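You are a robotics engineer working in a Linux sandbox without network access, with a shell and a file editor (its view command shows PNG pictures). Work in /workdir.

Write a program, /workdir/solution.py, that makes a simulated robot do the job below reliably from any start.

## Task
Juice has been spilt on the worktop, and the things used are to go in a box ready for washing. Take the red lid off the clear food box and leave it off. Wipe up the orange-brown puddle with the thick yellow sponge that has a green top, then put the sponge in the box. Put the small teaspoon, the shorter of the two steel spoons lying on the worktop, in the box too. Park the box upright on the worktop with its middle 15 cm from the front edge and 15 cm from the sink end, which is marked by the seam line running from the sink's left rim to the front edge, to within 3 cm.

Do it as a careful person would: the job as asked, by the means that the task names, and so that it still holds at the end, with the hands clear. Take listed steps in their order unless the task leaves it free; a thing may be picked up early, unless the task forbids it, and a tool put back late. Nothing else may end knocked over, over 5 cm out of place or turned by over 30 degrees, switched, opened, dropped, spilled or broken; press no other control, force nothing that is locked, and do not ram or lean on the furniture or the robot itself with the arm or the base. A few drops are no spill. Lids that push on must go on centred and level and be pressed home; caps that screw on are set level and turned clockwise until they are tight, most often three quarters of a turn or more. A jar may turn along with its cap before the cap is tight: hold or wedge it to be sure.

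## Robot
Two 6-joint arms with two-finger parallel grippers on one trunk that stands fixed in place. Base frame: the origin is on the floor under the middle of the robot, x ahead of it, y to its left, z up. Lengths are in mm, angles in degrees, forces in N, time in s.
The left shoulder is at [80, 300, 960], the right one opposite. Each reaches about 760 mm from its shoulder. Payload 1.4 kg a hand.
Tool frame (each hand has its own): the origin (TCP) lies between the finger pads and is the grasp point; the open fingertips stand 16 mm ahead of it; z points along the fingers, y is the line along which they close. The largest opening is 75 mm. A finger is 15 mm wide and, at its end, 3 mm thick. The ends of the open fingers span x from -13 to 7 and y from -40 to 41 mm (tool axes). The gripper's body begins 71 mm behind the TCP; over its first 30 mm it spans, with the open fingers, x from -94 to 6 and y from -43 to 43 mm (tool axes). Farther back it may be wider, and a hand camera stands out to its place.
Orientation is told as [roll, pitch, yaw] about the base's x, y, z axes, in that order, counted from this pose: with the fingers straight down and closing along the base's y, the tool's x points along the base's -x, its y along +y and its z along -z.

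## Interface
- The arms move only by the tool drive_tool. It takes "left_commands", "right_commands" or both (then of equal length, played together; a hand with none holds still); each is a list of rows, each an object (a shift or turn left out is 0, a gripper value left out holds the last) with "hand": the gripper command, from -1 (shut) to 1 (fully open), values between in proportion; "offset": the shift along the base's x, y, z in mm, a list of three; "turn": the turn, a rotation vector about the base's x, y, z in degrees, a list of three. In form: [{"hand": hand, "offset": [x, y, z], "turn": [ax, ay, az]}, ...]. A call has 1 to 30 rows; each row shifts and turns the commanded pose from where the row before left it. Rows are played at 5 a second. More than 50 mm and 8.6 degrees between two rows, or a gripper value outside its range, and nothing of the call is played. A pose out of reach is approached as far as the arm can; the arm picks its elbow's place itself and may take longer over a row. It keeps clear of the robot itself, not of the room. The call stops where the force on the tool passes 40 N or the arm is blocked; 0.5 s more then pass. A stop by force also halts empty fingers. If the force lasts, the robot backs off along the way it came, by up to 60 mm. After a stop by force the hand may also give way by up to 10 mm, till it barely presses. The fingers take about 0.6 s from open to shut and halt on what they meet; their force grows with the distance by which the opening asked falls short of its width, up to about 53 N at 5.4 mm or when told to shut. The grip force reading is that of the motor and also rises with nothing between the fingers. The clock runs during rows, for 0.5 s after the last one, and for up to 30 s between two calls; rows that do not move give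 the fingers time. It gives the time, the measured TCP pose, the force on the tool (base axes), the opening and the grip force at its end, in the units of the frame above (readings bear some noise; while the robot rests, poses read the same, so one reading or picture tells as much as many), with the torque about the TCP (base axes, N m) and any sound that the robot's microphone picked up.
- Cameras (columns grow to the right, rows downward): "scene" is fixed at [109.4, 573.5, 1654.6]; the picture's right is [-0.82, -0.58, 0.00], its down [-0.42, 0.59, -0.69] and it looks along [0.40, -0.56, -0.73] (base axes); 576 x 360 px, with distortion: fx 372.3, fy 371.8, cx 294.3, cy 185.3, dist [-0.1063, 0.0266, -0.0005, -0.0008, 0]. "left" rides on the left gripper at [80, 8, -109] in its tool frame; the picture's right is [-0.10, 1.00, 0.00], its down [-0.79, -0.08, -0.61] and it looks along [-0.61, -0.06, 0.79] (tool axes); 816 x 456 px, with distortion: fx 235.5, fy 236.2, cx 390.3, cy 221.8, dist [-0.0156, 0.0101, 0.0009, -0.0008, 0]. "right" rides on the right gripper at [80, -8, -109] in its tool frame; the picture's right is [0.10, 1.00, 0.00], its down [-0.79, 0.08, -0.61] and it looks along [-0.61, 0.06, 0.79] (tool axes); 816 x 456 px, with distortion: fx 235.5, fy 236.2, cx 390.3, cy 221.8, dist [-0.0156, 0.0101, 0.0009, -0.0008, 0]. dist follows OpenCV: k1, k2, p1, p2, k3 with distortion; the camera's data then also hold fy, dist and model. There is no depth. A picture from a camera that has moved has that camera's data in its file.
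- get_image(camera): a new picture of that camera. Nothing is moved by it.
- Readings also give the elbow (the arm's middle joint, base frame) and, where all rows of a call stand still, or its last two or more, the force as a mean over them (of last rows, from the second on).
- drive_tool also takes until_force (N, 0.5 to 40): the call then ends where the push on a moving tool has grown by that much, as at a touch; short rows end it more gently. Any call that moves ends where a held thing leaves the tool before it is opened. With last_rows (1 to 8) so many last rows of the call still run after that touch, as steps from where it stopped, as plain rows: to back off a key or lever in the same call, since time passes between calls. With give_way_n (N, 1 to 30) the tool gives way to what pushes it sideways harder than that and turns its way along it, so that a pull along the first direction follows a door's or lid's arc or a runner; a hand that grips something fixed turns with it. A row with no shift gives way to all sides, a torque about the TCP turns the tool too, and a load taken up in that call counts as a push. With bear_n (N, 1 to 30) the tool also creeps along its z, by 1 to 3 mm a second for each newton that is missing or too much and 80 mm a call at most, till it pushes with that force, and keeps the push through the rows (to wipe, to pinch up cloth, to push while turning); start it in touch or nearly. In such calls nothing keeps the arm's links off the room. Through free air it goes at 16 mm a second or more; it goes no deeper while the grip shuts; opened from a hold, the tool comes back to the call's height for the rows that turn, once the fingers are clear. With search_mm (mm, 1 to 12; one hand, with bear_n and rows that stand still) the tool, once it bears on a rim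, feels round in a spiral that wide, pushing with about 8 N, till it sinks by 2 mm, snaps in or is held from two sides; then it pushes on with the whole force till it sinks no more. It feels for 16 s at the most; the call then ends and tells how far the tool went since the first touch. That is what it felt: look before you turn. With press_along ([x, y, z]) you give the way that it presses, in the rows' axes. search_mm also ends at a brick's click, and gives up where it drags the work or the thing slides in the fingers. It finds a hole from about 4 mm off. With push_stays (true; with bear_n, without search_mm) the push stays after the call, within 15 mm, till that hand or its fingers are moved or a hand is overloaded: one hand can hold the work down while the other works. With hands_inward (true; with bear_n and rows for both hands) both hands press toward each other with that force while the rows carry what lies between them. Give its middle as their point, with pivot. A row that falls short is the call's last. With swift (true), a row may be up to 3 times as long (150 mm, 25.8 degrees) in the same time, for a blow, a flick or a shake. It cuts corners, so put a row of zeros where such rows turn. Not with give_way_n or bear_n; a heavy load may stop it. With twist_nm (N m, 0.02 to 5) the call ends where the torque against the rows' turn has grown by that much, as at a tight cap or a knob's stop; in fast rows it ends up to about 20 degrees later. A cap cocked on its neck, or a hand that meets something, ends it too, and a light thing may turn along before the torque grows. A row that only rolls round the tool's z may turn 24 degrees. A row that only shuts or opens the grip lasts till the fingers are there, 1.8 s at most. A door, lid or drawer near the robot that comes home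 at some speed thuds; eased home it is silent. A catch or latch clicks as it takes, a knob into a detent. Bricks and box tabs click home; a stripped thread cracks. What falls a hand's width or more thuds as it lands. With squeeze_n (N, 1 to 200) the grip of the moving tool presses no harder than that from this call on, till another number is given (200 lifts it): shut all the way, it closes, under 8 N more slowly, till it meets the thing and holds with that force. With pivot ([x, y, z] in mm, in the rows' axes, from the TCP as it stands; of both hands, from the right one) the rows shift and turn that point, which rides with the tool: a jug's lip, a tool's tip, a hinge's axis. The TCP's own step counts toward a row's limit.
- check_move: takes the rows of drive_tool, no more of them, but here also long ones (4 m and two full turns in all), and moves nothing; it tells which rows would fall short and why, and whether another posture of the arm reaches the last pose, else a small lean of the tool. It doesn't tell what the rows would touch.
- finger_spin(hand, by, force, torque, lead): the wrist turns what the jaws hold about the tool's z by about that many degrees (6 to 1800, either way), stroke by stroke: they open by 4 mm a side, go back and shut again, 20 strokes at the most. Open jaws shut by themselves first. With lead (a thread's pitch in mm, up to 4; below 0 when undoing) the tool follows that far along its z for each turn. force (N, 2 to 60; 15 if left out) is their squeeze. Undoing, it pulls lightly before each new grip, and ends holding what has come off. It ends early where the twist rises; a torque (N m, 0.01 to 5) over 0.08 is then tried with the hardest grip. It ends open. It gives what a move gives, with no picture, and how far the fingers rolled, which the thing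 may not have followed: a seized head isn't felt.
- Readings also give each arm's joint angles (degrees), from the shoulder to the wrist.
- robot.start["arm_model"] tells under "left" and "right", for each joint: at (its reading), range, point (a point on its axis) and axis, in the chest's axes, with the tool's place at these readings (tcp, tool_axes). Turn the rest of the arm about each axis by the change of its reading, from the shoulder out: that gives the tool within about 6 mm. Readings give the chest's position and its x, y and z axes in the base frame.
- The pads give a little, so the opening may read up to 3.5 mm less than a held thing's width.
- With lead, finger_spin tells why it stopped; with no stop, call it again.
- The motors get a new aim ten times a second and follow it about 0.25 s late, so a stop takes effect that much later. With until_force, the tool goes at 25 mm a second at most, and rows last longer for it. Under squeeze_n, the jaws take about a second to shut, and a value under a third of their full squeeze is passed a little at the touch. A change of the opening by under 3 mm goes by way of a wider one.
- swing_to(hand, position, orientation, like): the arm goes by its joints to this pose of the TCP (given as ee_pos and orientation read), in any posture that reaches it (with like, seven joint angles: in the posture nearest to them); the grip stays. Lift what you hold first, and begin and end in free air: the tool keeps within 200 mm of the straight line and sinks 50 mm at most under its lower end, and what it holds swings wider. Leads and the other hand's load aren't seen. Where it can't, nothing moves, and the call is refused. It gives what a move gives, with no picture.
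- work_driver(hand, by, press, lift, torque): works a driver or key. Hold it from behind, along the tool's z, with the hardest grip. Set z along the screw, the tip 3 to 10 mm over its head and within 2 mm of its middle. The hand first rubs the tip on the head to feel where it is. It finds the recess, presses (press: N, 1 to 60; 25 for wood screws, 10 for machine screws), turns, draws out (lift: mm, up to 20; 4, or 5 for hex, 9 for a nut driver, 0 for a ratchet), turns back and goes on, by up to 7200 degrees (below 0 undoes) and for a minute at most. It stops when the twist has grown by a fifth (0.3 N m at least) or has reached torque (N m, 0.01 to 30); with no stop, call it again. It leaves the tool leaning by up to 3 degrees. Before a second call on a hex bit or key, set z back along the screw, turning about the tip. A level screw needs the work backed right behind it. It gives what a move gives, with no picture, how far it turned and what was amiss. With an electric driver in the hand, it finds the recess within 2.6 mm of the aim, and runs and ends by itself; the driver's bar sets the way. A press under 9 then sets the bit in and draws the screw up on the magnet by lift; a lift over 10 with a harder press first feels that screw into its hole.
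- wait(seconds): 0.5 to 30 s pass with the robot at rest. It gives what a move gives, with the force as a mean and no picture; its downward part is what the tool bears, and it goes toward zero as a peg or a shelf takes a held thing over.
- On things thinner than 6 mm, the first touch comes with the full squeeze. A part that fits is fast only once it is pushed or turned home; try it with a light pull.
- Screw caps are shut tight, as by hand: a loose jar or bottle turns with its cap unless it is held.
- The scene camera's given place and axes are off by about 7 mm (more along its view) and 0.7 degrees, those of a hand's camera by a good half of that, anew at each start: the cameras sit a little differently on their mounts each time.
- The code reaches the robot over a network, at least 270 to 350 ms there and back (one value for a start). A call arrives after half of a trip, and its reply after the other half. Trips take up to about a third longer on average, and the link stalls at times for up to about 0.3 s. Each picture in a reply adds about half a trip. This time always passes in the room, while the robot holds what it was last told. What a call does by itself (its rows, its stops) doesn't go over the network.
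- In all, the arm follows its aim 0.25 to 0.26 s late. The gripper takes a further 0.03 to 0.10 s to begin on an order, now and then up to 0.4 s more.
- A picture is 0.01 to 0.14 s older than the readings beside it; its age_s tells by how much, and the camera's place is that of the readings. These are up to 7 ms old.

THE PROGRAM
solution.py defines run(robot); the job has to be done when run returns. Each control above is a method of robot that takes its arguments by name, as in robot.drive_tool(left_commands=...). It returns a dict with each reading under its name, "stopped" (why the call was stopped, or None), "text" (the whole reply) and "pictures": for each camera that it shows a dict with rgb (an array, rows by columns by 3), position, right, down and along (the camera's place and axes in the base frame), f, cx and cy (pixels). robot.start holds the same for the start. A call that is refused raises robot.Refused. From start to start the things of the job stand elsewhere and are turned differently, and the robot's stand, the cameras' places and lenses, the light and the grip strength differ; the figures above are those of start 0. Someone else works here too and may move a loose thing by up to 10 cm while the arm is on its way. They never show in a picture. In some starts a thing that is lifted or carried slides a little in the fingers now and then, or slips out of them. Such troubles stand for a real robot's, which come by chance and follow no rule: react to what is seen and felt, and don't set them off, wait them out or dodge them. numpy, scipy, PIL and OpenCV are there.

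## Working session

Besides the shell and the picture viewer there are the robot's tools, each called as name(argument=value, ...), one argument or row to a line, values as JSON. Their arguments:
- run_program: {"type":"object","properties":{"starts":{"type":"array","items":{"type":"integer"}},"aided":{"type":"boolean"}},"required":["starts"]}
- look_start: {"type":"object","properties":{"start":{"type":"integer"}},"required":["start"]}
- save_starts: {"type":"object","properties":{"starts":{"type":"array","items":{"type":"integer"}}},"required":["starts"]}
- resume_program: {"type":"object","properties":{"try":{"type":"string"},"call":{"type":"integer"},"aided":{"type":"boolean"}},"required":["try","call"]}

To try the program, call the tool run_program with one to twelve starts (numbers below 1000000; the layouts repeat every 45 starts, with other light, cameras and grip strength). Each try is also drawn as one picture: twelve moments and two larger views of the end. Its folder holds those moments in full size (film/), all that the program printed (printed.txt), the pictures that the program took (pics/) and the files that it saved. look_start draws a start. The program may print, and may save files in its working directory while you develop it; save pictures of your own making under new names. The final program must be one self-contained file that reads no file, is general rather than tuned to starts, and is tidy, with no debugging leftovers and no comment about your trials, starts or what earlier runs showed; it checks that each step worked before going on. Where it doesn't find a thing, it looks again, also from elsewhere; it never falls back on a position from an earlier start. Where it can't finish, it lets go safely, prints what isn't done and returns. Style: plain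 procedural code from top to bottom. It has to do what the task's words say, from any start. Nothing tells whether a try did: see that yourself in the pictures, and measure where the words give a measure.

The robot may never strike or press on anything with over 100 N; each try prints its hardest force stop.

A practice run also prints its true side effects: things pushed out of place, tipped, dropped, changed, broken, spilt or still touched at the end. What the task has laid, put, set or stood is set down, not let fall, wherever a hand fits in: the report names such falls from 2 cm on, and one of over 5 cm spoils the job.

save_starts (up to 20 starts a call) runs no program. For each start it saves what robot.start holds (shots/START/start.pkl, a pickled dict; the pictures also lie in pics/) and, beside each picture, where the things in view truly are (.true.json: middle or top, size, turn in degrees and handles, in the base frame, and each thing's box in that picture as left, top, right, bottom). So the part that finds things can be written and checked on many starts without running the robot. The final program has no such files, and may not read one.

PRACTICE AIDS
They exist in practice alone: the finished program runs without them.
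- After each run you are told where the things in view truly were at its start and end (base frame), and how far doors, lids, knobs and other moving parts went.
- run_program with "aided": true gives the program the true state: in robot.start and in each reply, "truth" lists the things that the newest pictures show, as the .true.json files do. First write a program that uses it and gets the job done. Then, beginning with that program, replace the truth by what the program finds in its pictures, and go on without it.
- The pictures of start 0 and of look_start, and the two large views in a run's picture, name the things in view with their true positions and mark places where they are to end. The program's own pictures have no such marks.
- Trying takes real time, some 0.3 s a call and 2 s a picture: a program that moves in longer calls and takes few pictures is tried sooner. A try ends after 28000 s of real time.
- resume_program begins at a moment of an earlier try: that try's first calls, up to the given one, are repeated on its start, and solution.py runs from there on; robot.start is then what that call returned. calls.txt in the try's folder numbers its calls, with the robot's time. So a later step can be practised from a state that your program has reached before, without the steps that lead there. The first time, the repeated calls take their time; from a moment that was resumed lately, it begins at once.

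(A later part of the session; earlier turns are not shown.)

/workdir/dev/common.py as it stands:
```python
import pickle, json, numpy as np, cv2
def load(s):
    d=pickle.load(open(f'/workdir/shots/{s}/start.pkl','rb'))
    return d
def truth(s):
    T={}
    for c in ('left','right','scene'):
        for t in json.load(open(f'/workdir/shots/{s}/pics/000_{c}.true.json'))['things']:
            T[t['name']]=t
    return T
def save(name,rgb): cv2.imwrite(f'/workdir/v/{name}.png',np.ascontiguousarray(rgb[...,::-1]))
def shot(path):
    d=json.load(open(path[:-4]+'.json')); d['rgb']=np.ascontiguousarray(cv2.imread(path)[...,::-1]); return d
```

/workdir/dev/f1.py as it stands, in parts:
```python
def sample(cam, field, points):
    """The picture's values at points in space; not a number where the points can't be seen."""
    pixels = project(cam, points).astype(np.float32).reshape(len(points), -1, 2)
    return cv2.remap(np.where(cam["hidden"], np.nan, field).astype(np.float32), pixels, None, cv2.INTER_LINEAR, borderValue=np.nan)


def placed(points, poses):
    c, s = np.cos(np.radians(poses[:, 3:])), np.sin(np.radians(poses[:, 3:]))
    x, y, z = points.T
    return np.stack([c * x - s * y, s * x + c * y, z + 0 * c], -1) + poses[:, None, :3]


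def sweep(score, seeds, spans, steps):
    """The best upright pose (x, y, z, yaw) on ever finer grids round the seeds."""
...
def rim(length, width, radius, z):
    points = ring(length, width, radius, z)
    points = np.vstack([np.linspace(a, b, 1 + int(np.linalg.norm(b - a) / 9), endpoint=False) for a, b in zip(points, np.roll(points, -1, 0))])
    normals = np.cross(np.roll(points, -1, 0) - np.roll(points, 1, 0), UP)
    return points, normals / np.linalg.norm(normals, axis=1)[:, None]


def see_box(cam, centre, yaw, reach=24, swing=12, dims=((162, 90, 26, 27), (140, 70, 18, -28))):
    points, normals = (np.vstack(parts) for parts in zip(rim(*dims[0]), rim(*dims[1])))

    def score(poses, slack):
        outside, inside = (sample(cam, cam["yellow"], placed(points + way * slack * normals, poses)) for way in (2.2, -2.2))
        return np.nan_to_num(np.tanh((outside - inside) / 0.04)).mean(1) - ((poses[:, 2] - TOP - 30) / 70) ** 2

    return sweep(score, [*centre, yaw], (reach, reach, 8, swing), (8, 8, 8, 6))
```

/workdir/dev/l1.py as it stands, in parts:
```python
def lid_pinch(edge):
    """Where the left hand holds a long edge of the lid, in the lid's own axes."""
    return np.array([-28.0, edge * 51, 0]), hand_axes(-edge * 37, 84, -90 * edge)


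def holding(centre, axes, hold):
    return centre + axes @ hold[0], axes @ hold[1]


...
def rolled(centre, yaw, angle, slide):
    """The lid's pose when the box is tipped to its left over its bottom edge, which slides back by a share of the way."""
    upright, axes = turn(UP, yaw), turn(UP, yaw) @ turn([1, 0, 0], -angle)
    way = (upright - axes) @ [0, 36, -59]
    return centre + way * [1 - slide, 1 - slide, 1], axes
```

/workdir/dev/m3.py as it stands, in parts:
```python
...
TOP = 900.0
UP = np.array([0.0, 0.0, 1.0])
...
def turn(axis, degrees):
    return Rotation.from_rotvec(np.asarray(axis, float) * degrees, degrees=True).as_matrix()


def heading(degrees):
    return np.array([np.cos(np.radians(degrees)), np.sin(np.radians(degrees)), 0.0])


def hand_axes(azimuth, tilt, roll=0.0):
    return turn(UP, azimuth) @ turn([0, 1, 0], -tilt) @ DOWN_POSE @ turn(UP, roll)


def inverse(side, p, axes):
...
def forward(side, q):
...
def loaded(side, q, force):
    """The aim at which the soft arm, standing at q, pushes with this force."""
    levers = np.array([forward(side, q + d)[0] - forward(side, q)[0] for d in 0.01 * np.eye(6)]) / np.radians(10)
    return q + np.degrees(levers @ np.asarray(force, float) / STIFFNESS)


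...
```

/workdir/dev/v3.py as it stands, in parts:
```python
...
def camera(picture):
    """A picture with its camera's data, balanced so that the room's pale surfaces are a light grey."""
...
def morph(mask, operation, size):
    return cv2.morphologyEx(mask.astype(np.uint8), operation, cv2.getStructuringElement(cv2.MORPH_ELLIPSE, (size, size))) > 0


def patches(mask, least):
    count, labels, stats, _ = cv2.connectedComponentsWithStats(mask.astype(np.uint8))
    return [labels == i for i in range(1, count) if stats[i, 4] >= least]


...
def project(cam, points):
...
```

View /workdir/v/a.png

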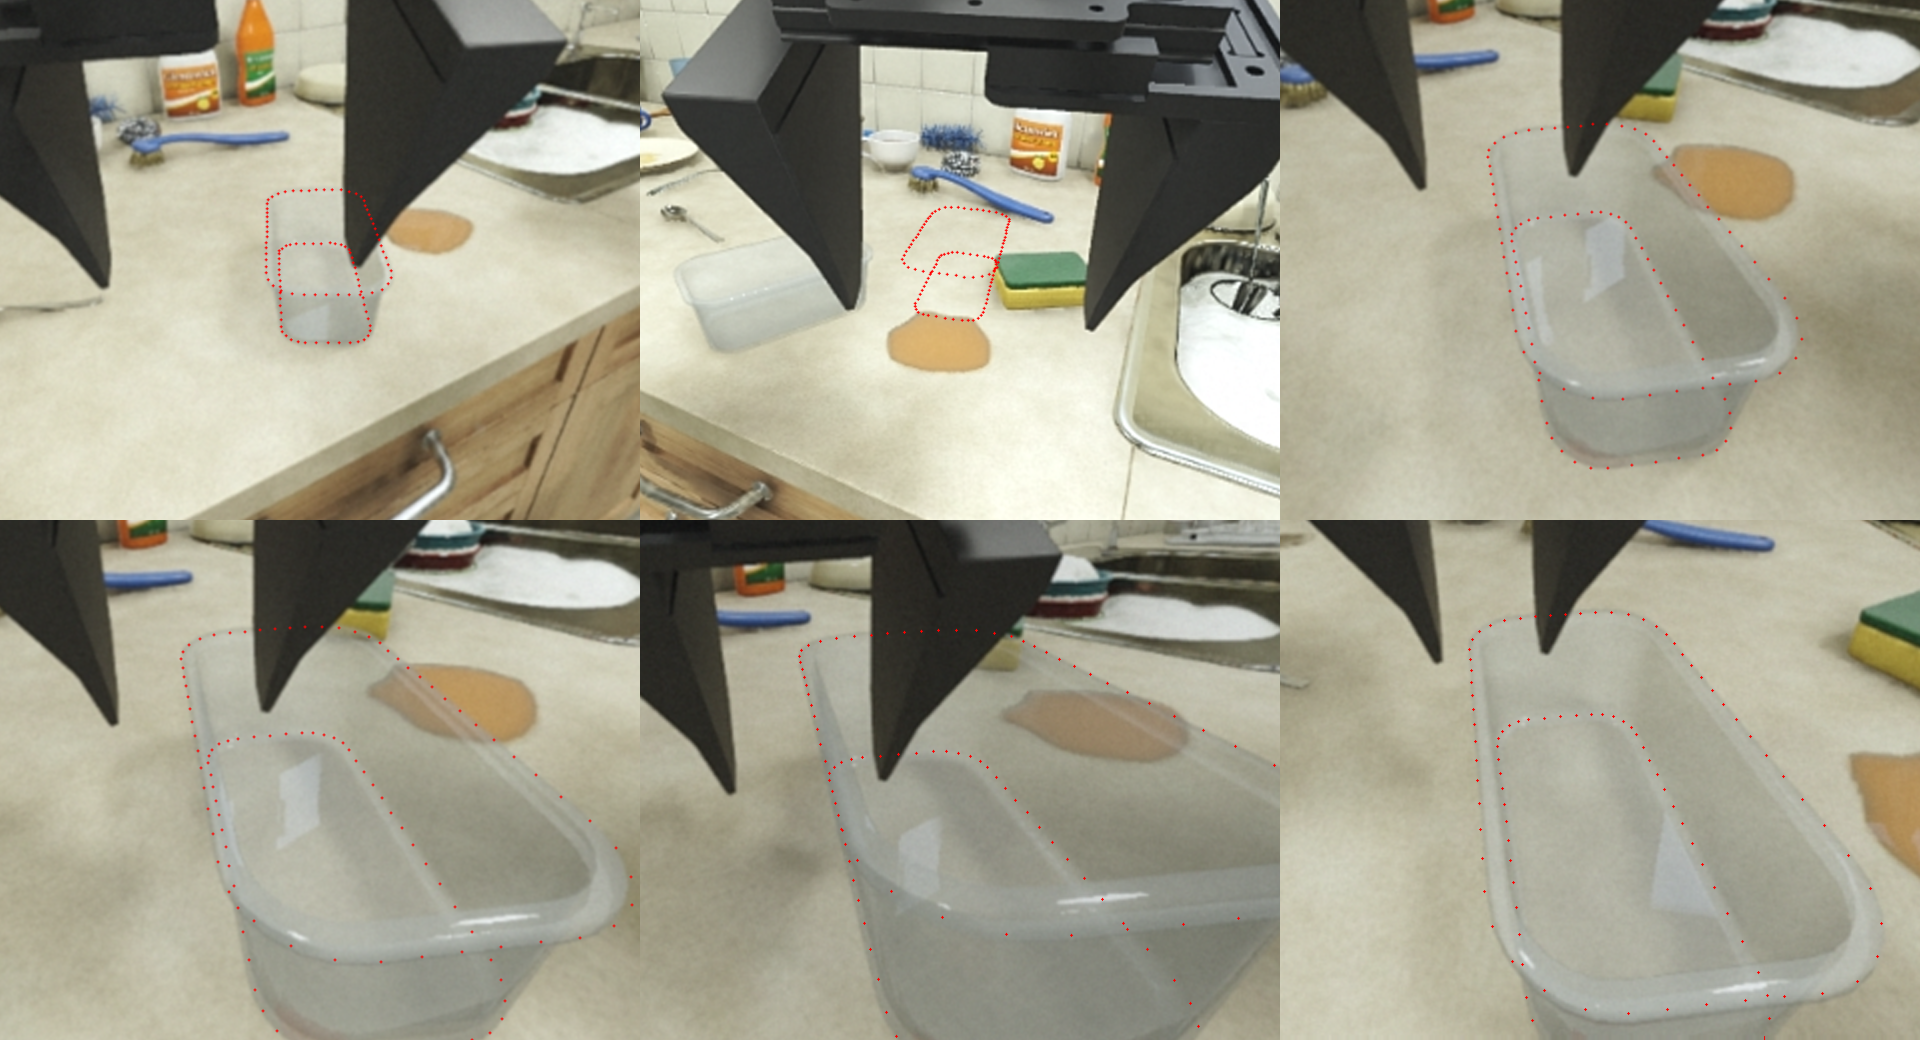

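```bash
cd /workdir/dev; python3 - <<'E'
s=open('f1.py').read()
a=s.index('def see_box')
s=s[:a]+'''def see_box(cam, centre, yaw, reach=24, swing=12):
    """The clear box shows as an outline inside which the worktop looks less yellow."""
    points, normals = (np.vstack(parts) for parts in zip(rim(162, 90, 30, 27), rim(138, 70, 18, -28)))
    field = np.where(morph((np.abs(cam["yellow"]) > 0.2) | (np.abs(cam["red"]) > 0.13), cv2.MORPH_DILATE, 5), np.nan, cam["yellow"])

    def score(poses, slack):
        outside, inside = (sample(cam, field, placed(points + way * slack * normals, poses)) for way in (2.2, -2.2))
        return np.nan_to_num(np.tanh((outside - inside) / 0.04)).mean(1) - ((poses[:, 2] - TOP - 30) / 70) ** 2

    return sweep(score, [*centre, yaw], (reach, reach, 8, swing), (8, 8, 8, 6))


def glitter(cam):
    """Near 1 where the picture has sharp detail, near 0 on the plain worktop."""
    grey = np.log(cam["grey"] + 30)
    slope = np.hypot(cv2.Sobel(grey, -1, 1, 0), cv2.Sobel(grey, -1, 0, 1))
    slope = cv2.GaussianBlur(slope, (0, 0), 1.0)
    plain = np.percentile(slope[~cam["hidden"]], 30)
    return np.clip((slope - 1.3 * plain) / (2 * plain + 0.08), 0, 1)


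ARCH = ([-70, -55, -30, 0, 15, 25, 45, 70], [2, 2, 5, 11, 12, 11, 9, 9])


def see_spoon(cam, seeds, spans, size=1.0):
    field = glitter(cam)
    x = np.arange(-67, 22, 4.0)
    handle = np.c_[x, 0 * x, np.interp(x, *ARCH)] * size
    angle = np.radians(np.arange(0, 360, 24))
    bowl = np.c_[47 + 20 * np.cos(angle), 11 * np.sin(angle), 0 * angle + 8] * size
    beyond = np.array([[x, y, 2] for x in (-78, -84, -92) for y in (-4, 0, 4)] + [[x, y, 9] for x in (78, 84) for y in (-4, 4)], float) * size

    def score(poses, slack):
        side = np.array([0, 9 + 2 * slack, 0])
        around = np.vstack([handle[:-1:2] + side, handle[:-1:2] - side, (bowl - bowl.mean(0)) * [1.7, 2.4, 0] + bowl.mean(0) - 4 * UP])
        blurred = cv2.GaussianBlur(field, (0, 0), 0.5 * slack)
        on_handle, on_bowl, near, ends = (sample(cam, blurred, placed(points, poses)) for points in (handle, bowl, around, beyond))
        return (0.6 * np.nan_to_num(on_handle).mean(1) + 0.4 * np.nan_to_num(on_bowl).mean(1)
                - np.nan_to_num(near, nan=0.2).mean(1) - 0.4 * np.nan_to_num(ends, nan=0.3).mean(1) - ((poses[:, 2] - TOP) / 40) ** 2)

    return sweep(score, seeds, spans, (5, 5, 5, 5))


def bowl_seeds(cam, centre, reach):
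    """Poses of a spoon whose bowl lies on one of the isolated glittering spots round a place."""
    steps = np.arange(-reach, reach + 1, 3.0)
    grid = np.stack(np.meshgrid(centre[0] + steps, centre[1] + steps, [TOP + 8], indexing="ij"), -1)[:, :, 0]
    field = np.nan_to_num(sample(cam, glitter(cam), grid), nan=0.15)
    spot = cv2.GaussianBlur(field, (0, 0), 3) - cv2.GaussianBlur(field, (0, 0), 8)
    peaks = np.argwhere((spot == cv2.dilate(spot, np.ones((9, 9)))) & (spot > 0.08))
    peaks = peaks[np.argsort(-spot[tuple(peaks.T)])[:16]]
    return np.array([[*(grid[i, j] - 47 * heading(yaw))[:2], TOP, yaw] for i, j in peaks for yaw in range(0, 360, 4)]).reshape(-1, 4)
'''
open('f1.py','w').write(s)
E
cat >> common.py <<'E'
def recam(c0,camera):
    return camera(dict(rgb=c0['rgb'],f=c0['K'][0,0],fy=c0['K'][1,1],cx=c0['K'][0,2],cy=c0['K'][1,2],dist=c0['dist'],position=c0['t'],right=c0['R'][:,0],down=c0['R'][:,1],along=c0['R'][:,2]))
E
cat > t23.py <<'E'
exec(open('m3.py').read()); exec(open('v3.py').read()); exec(open('f1.py').read())
from common import *
import time
np.set_printoptions(precision=1,suppress=True,linewidth=200)
ims=[]
for s in (0,3,5,8,20,35):
    cams=pickle.load(open(f'/workdir/runs/044_start{s}/cams.pkl','rb'))
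    T=truth(s); b=np.array(T['food box']['centre'],float); t=T['teaspoon']
    for i in (3,4,5,6):
        cam=recam(cams[i],camera); t0=time.time()
        seeds=bowl_seeds(cam,b+[50,230,0],240)
        f,sc=see_spoon(cam,seeds,(5,5,0,0))
        g,sc2=see_spoon(cam,f,(25,25,0,5),1.3)
        e=f-[*t['centre'][:2],900,t['yaw']]; e[3]=(e[3]+180)%360-180
        print(s,i,e,round(sc,2),'long',round(sc2,2),round(time.time()-t0,2))
        if i==4:
            im=np.dstack([(glitter(cam)*255).astype(np.uint8)]*3); im[cam['hidden']]=(0,0,100)
            for u,v in project(cam,placed(np.c_[ARCH[0],np.zeros(8),ARCH[1]],f[None])[0]): cv2.circle(im,(int(u+.5),int(v+.5)),1,(255,0,0),-1)
            ims.append(im[::-1,::-1][150:,100:700])
save('a',np.vstack([np.hstack(ims[:3]),np.hstack(ims[3:])]))
cams=pickle.load(open('/workdir/runs/048_start0/cams.pkl','rb'))
for cam,t in cams:
    t0=time.time(); f,sc=see_box(cam,np.array(t['centre'])+[50,-40,0],t['yaw']+15,110,45); print(f-[*t['centre'],t['yaw']],round(sc,2),round(time.time()-t0,2))
E
python3 t23.py
```

```text
0 3 [-45.4 103.4  -3.3  18. ] 0.55 long 0.48 0.15
0 4 [ 2.8 -0.4  4.1  1. ] 0.69 long 0.69 0.13
0 5 [ 111.2 -249.3    1.7   91.7] 0.57 long 0.45 0.14
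0 6 [123.8  22.5   0.4 116.3] 0.48 long 0.47 0.13
3 3 [-182.6  150.9   -0.5  -96.5] 0.62 long 0.52 0.13
3 4 [-0.7  2.5  2.4  3. ] 0.52 long 0.63 0.14
3 5 [-185.1  147.9    0.5  103.9] 0.47 long 0.41 0.13
3 6 [ -79.3 -122.6    1.2   -8.1] 0.41 long 0.52 0.12
5 3 [-166.5 -261.1    2.3 -177.1] 0.49 long 0.45 0.14
5 4 [ 8.4 -4.4  4.8  2.9] 0.52 long 0.6 0.13
5 5 [-199.2  158.8    0.9 -171.4] 0.54 long 0.49 0.14
5 6 [-130.9 -122.9    0.4   85.5] 0.47 long 0.62 0.12
8 3 [-162.1  204.5   -0.9  152.7] 0.63 long 0.54 0.13
8 4 [  7.9 263.3  -2.8  86.6] 0.54 long 0.37 0.13
8 5 [-159.9  214.1    0.9  153.9] 0.47 long 0.39 0.14
8 6 [-240.1  169.     0.5  165.8] 0.4 long 0.43 0.13
20 3 [-85.7  95.3  -0.2 -93.9] 0.46 long 0.38 0.14
20 4 [11.2  0.3  2.   6.9] 0.5 long 0.42 0.14
20 5 [  28.2 -204.6    1.7  172.3] 0.59 long 0.46 0.14
20 6 [163.8 202.3   0.  174.7] 0.47 long 0.41 0.13
35 3 [ -64.8  -68.     1.4 -104. ] 0.53 long 0.47 0.14
35 4 [  82.3 -118.5   -3.2  169.8] 0.65 long 0.62 0.14
35 5 [-43.6 240.4  -1.5  66.7] 0.51 long 0.41 0.14
35 6 [-123.5  165.4    0.9 -177.4] 0.53 long 0.54 0.13
[ 2.2 -6.8  3.1 -0.2] 0.28 0.63
[-1.6 -3.8  0.8 -0.9] 0.19 0.54
[ -49.1 -105.4    0.3   31.1] 0.09 0.51
[-1.2 -2.   9.4  0.3] 0.53 0.52
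[-0.9 -3.3  8.   0.7] 0.54 0.58
[-2.4 -2.9  8.  -0.7] 0.49 0.54
[-0.6 -1.4  7.4  0.7] 0.37 0.53
[-0.8 -6.8  1.2  0.1] 0.32 0.54
[-3.5 -5.1  7.4 -0.1] 0.41 0.56
[-0.2 -3.6  6.6 -1.1] 0.52 0.52
[-2.9  3.1  8.   4. ] 0.23 0.53
[ 0.3  1.1 -2.9  3.5] 0.19 0.53
```

View /workdir/v/a.png

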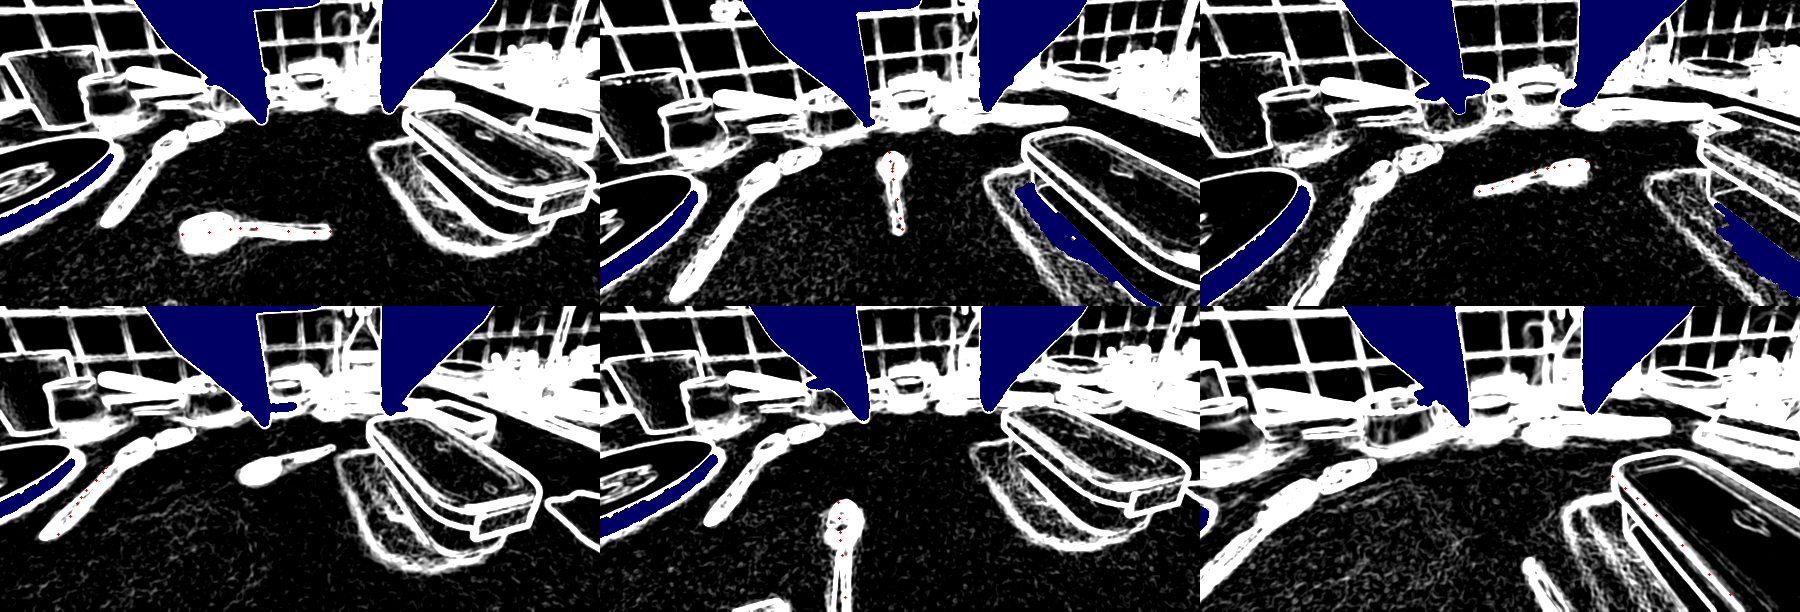

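```bash
cd /workdir/dev; python3 - <<'E'
s=open('f1.py').read()
a=s.index('def glitter')
s=s[:a]+'''def glitter(cam):
    """Near 1 where the picture has sharp detail, near 0 on the plain worktop."""
    grey = np.log(cam["grey"] + 30)
    slope = cv2.GaussianBlur(np.hypot(cv2.Sobel(grey, -1, 1, 0), cv2.Sobel(grey, -1, 0, 1)), (0, 0), 1.0)
    plain = np.percentile(slope[~cam["hidden"]], 30)
    return np.tanh(np.maximum(slope - 1.3 * plain, 0) / (2 * plain + 0.08))


def overhead(centre, reach, step, z):
    steps = np.arange(-reach, reach + 1, step)
    return np.stack(np.meshgrid(centre[0] + steps, centre[1] + steps, [z], indexing="ij"), -1)[:, :, 0]


def spoon_blobs(cam, centre, reach):
    """Pose and length of each slim glittering blob with one thick end that lies wholly in view."""
    grid = overhead(centre, reach, 1.5, TOP + 6)
    field = sample(cam, glitter(cam), grid)
    unseen = morph(np.pad(np.isnan(field)[1:-1, 1:-1], 1, constant_values=True), cv2.MORPH_DILATE, 5)
    for limit in (0.45, 0.7):
        for patch in patches(morph(field > limit, cv2.MORPH_CLOSE, 5), 350):
            points = grid[patch][:, :2]
            along, across = np.linalg.svd(points - points.mean(0), full_matrices=False)[2] @ (points - points.mean(0)).T
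            middle, length = (along.max() + along.min()) / 2, np.ptp(along)
            thick, thin = (np.sum(np.abs(along - middle + way * np.sign(middle) * 0.33 * length) < 0.1 * length) * 2.25 / (0.2 * length) for way in (1, -1))
            if 115 < length < 230 and np.ptp(across) < 70 and 22 < thick < 60 and thin < 0.72 * thick and not (patch & unseen).any():
                ends = points[[along.argmin(), along.argmax()]][::-1 if middle < 0 else 1]
                yield np.array([*ends.mean(0), TOP, np.degrees(np.arctan2(*(ends[0] - ends[1])[::-1]))]), length


ARCH = ([-70, -55, -30, 0, 15, 25, 45, 70], [2, 2, 5, 11, 12, 11, 9, 9])


def see_spoon(cam, guess, reach=15, swing=15):
    x, angle = np.arange(-67, 22, 4.0), np.radians(np.arange(0, 360, 24))
    handle = np.c_[x, 0 * x, np.interp(x, *ARCH)]
    bowl = np.c_[47 + 20 * np.cos(angle), 11 * np.sin(angle), 0 * angle + 8]
    beyond = np.array([[x, y, z] for x, z in ((-76, 2), (-81, 2), (76, 9), (81, 9)) for y in (-3, 0, 3)])
    scale = cam["K"][0, 0] / np.linalg.norm(cam["t"] - guess[:3])
    detail = glitter(cam)

    def score(poses, slack):
        side = np.array([0, 7 + 2 * slack, 0])
        around = np.vstack([handle[:-1:2] + side, handle[:-1:2] - side, (bowl - bowl.mean(0)) * [1.5, 2.1, 0] + bowl.mean(0) - 4 * UP])
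        field = cv2.GaussianBlur(detail, (0, 0), slack * scale)
        on_handle, on_bowl, near, ends = (sample(cam, field, placed(points, poses)) for points in (handle, bowl, around, beyond))
        return (0.6 * np.nan_to_num(on_handle, nan=0.5).mean(1) + 0.4 * np.nan_to_num(on_bowl, nan=0.5).mean(1)
                - 0.8 * np.nan_to_num(near, nan=0.3).mean(1) - 0.3 * np.nan_to_num(ends, nan=0.3).mean(1) - ((poses[:, 2] - guess[2]) / 40) ** 2)

    return sweep(score, guess, (reach, reach, 5, swing), (5, 5, 5, 5))
'''
open('f1.py','w').write(s)
E
cat > t23.py <<'E'
exec(open('m3.py').read()); exec(open('v3.py').read()); exec(open('f1.py').read())
from common import *
import time
np.set_printoptions(precision=1,suppress=True,linewidth=200)
ims=[]
for s in (0,3,5,8,20,35):
    cams=pickle.load(open(f'/workdir/runs/044_start{s}/cams.pkl','rb'))
    T=truth(s); b=np.array(T['food box']['centre'],float); t=T['teaspoon']
    for i in (3,4,5,6):
        cam=recam(cams[i],camera); t0=time.time()
        for g,length in spoon_blobs(cam,b+[50,230,0],300):
            f,sc=see_spoon(cam,g)
            e=f-[*t['centre'][:2],900,t['yaw']]; e[3]=(e[3]+180)%360-180
            print(s,i,round(length),e,round(sc,2),round(time.time()-t0,2))
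E
python3 t23.py
```

```text
0 4 155 [-0.  -1.   1.2  2.2] 0.6 0.05
0 4 154 [-0.  -0.9  1.2  2.4] 0.6 0.09
0 5 150 [  4.4   6.4   2.4 -10.9] 0.46 0.05
3 4 159 [-9.  -1.3  4.9 -2. ] 0.47 0.05
3 4 158 [-7.8 -1.8  3.2 -2.7] 0.47 0.09
3 5 179 [-10.1   4.    1.9   9.1] 0.41 0.05
3 5 170 [-6.4  2.9  0.7  9.2] 0.41 0.09
3 6 154 [ 1.1 -6.6  1.2 -1.6] 0.5 0.05
5 4 154 [ 0.6  0.7 -0.9 -4.5] 0.53 0.05
5 4 153 [ 0.2  0.9 -0.5 -4.3] 0.53 0.08
5 5 159 [4.1 3.6 5.5 2.3] 0.46 0.05
5 5 157 [4.2 3.7 5.5 2.3] 0.46 0.09
5 6 168 [ -3.1 -30.2   0.8 -13.7] 0.39 0.04
5 6 162 [ -2.6 -30.2   0.5 -13.4] 0.39 0.08
8 4 153 [-6.3  0.1  1.9  5.3] 0.43 0.05
8 4 149 [-6.5  0.1  2.3  5.4] 0.43 0.08
8 5 154 [-18.9   8.    2.4   5.2] 0.42 0.05
20 3 166 [ -5.2 -12.4   1.2  -5.5] 0.36 0.05
20 5 166 [-5.1 17.2  1.4  6.3] 0.47 0.05
20 5 164 [-4.9 17.3  1.3  6.6] 0.47 0.09
```

```bash
cd /workdir/dev; cat > t24.py <<'E'
exec(open('m3.py').read()); exec(open('v3.py').read()); exec(open('l1.py').read()); exec(open('f1.py').read())
from common import *
np.set_printoptions(precision=0,suppress=True,linewidth=200)
def m(side,p,A):
    q,sp=inverse(side,p,A); return '%3.0f/%3.0f/%3.0f/%3.0f'%(sp,88-abs(q[3]),88-abs(q[4]),118-abs(q[5]))
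for y in (0,50,100):
  for x in (500,):
    lid=np.array([x+8,y,965.]); yaw=-30; B=turn(UP,yaw)
    print(x,y,'slid',m('left',*holding(lid,B,lid_pinch(1))),'pinch',[m('left',*holding(lid+B@[-a/2,-a,r],B,lid_pinch(-1))) for a,r in ((70,60),(40,8),(0,0))],'rolled',m('left',*holding(*rolled(lid,yaw,76,.5),lid_pinch(-1))))
    c,C=rolled(lid,yaw,76,.5); R=hand_axes(yaw+95,48,90); spot=c+C@[0,-40,-38]-15*R[:,2]; q=solve_=inverse('right',spot,R)[0]
    print('   press',m('right',spot,R),np.linalg.norm(forward('right',loaded('right',q,[0,0,-16]))[0]-spot).round(),'sq',m('right',*holding(lid,B,(np.array([0,-62,6.]),hand_axes(90,50,0)))),m('left',*holding(lid,B,(np.array([0,63,0.]),hand_axes(-40,75,-90)))))
for x,y in ((620,0),(620,100),(520,0),(520,100),(720,0),(700,-70)): print(x,y,m('left',*holding(np.array([x,y,965.]),np.eye(3),lid_pinch(1))))

def see_marks(cam):
    xs,ys=np.arange(150,600,1.),np.arange(-520,250,1.)
    grid=np.stack(np.meshgrid(xs,ys,[TOP],indexing='ij'),-1)[:,:,0]
    return xs,ys,sample(cam,np.log(cam['grey']),grid),sample(cam,cam['yellow'],grid),sample(cam,cam['red'],grid)
ims=[]
for s in (0,3,5,8,20,35):
    cams=pickle.load(open(f'/workdir/runs/044_start{s}/cams.pkl','rb'))
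    cam=recam(cams[0],camera); xs,ys,g,ye,re=see_marks(cam)
    im=np.nan_to_num(np.clip((g-np.log(200))*300+170,0,255)).astype(np.uint8)[::-1,::-1]; ims.append(np.dstack([im]*3))
save('a',cv2.resize(np.vstack([np.hstack(ims[:3]),np.hstack(ims[3:])]),None,fx=.8,fy=.8,interpolation=cv2.INTER_AREA))
E
python3 t24.py
```

```text
500 0 slid 176/ 41/ 31/ 37 pinch ['118/ 72/ 14/ 50', '138/ 56/ 18/ 45', '145/ 50/ 23/ 41'] rolled 120/ 71/ 83/109
   press  76/ 54/ 56/ 62 105.0 sq 128/ 66/ 61/ 93 120/ 74/ 31/ 52
500 50 slid 180/ 44/ 25/ 40 pinch ['165/ 63/ 16/ 47', '183/ 47/ 20/ 43', '187/ 42/ 26/ 39'] rolled 141/ 72/ 88/105
   press  61/ 55/ 60/ 57 115.0 sq 111/ 67/ 65/ 97 121/ 80/ 26/ 59
500 100 slid 178/ 49/ 18/ 45 pinch ['210/ 56/ 19/ 44', '227/ 40/ 24/ 40', '227/ 35/ 31/ 37'] rolled 156/ 73/ 82/101
   press  43/ 53/ 63/ 52 126.0 sq  89/ 66/ 69/102 113/ 86/ 21/ 67
620 0 167/ 37/ 66/ 30
620 100 182/ 36/ 53/ 32
520 0 262/ 25/ 70/ 30
520 100 281/ 24/ 54/ 32
720 0  70/ 54/ 63/ 31
700 -70  70/ 53/ 71/ 30
```

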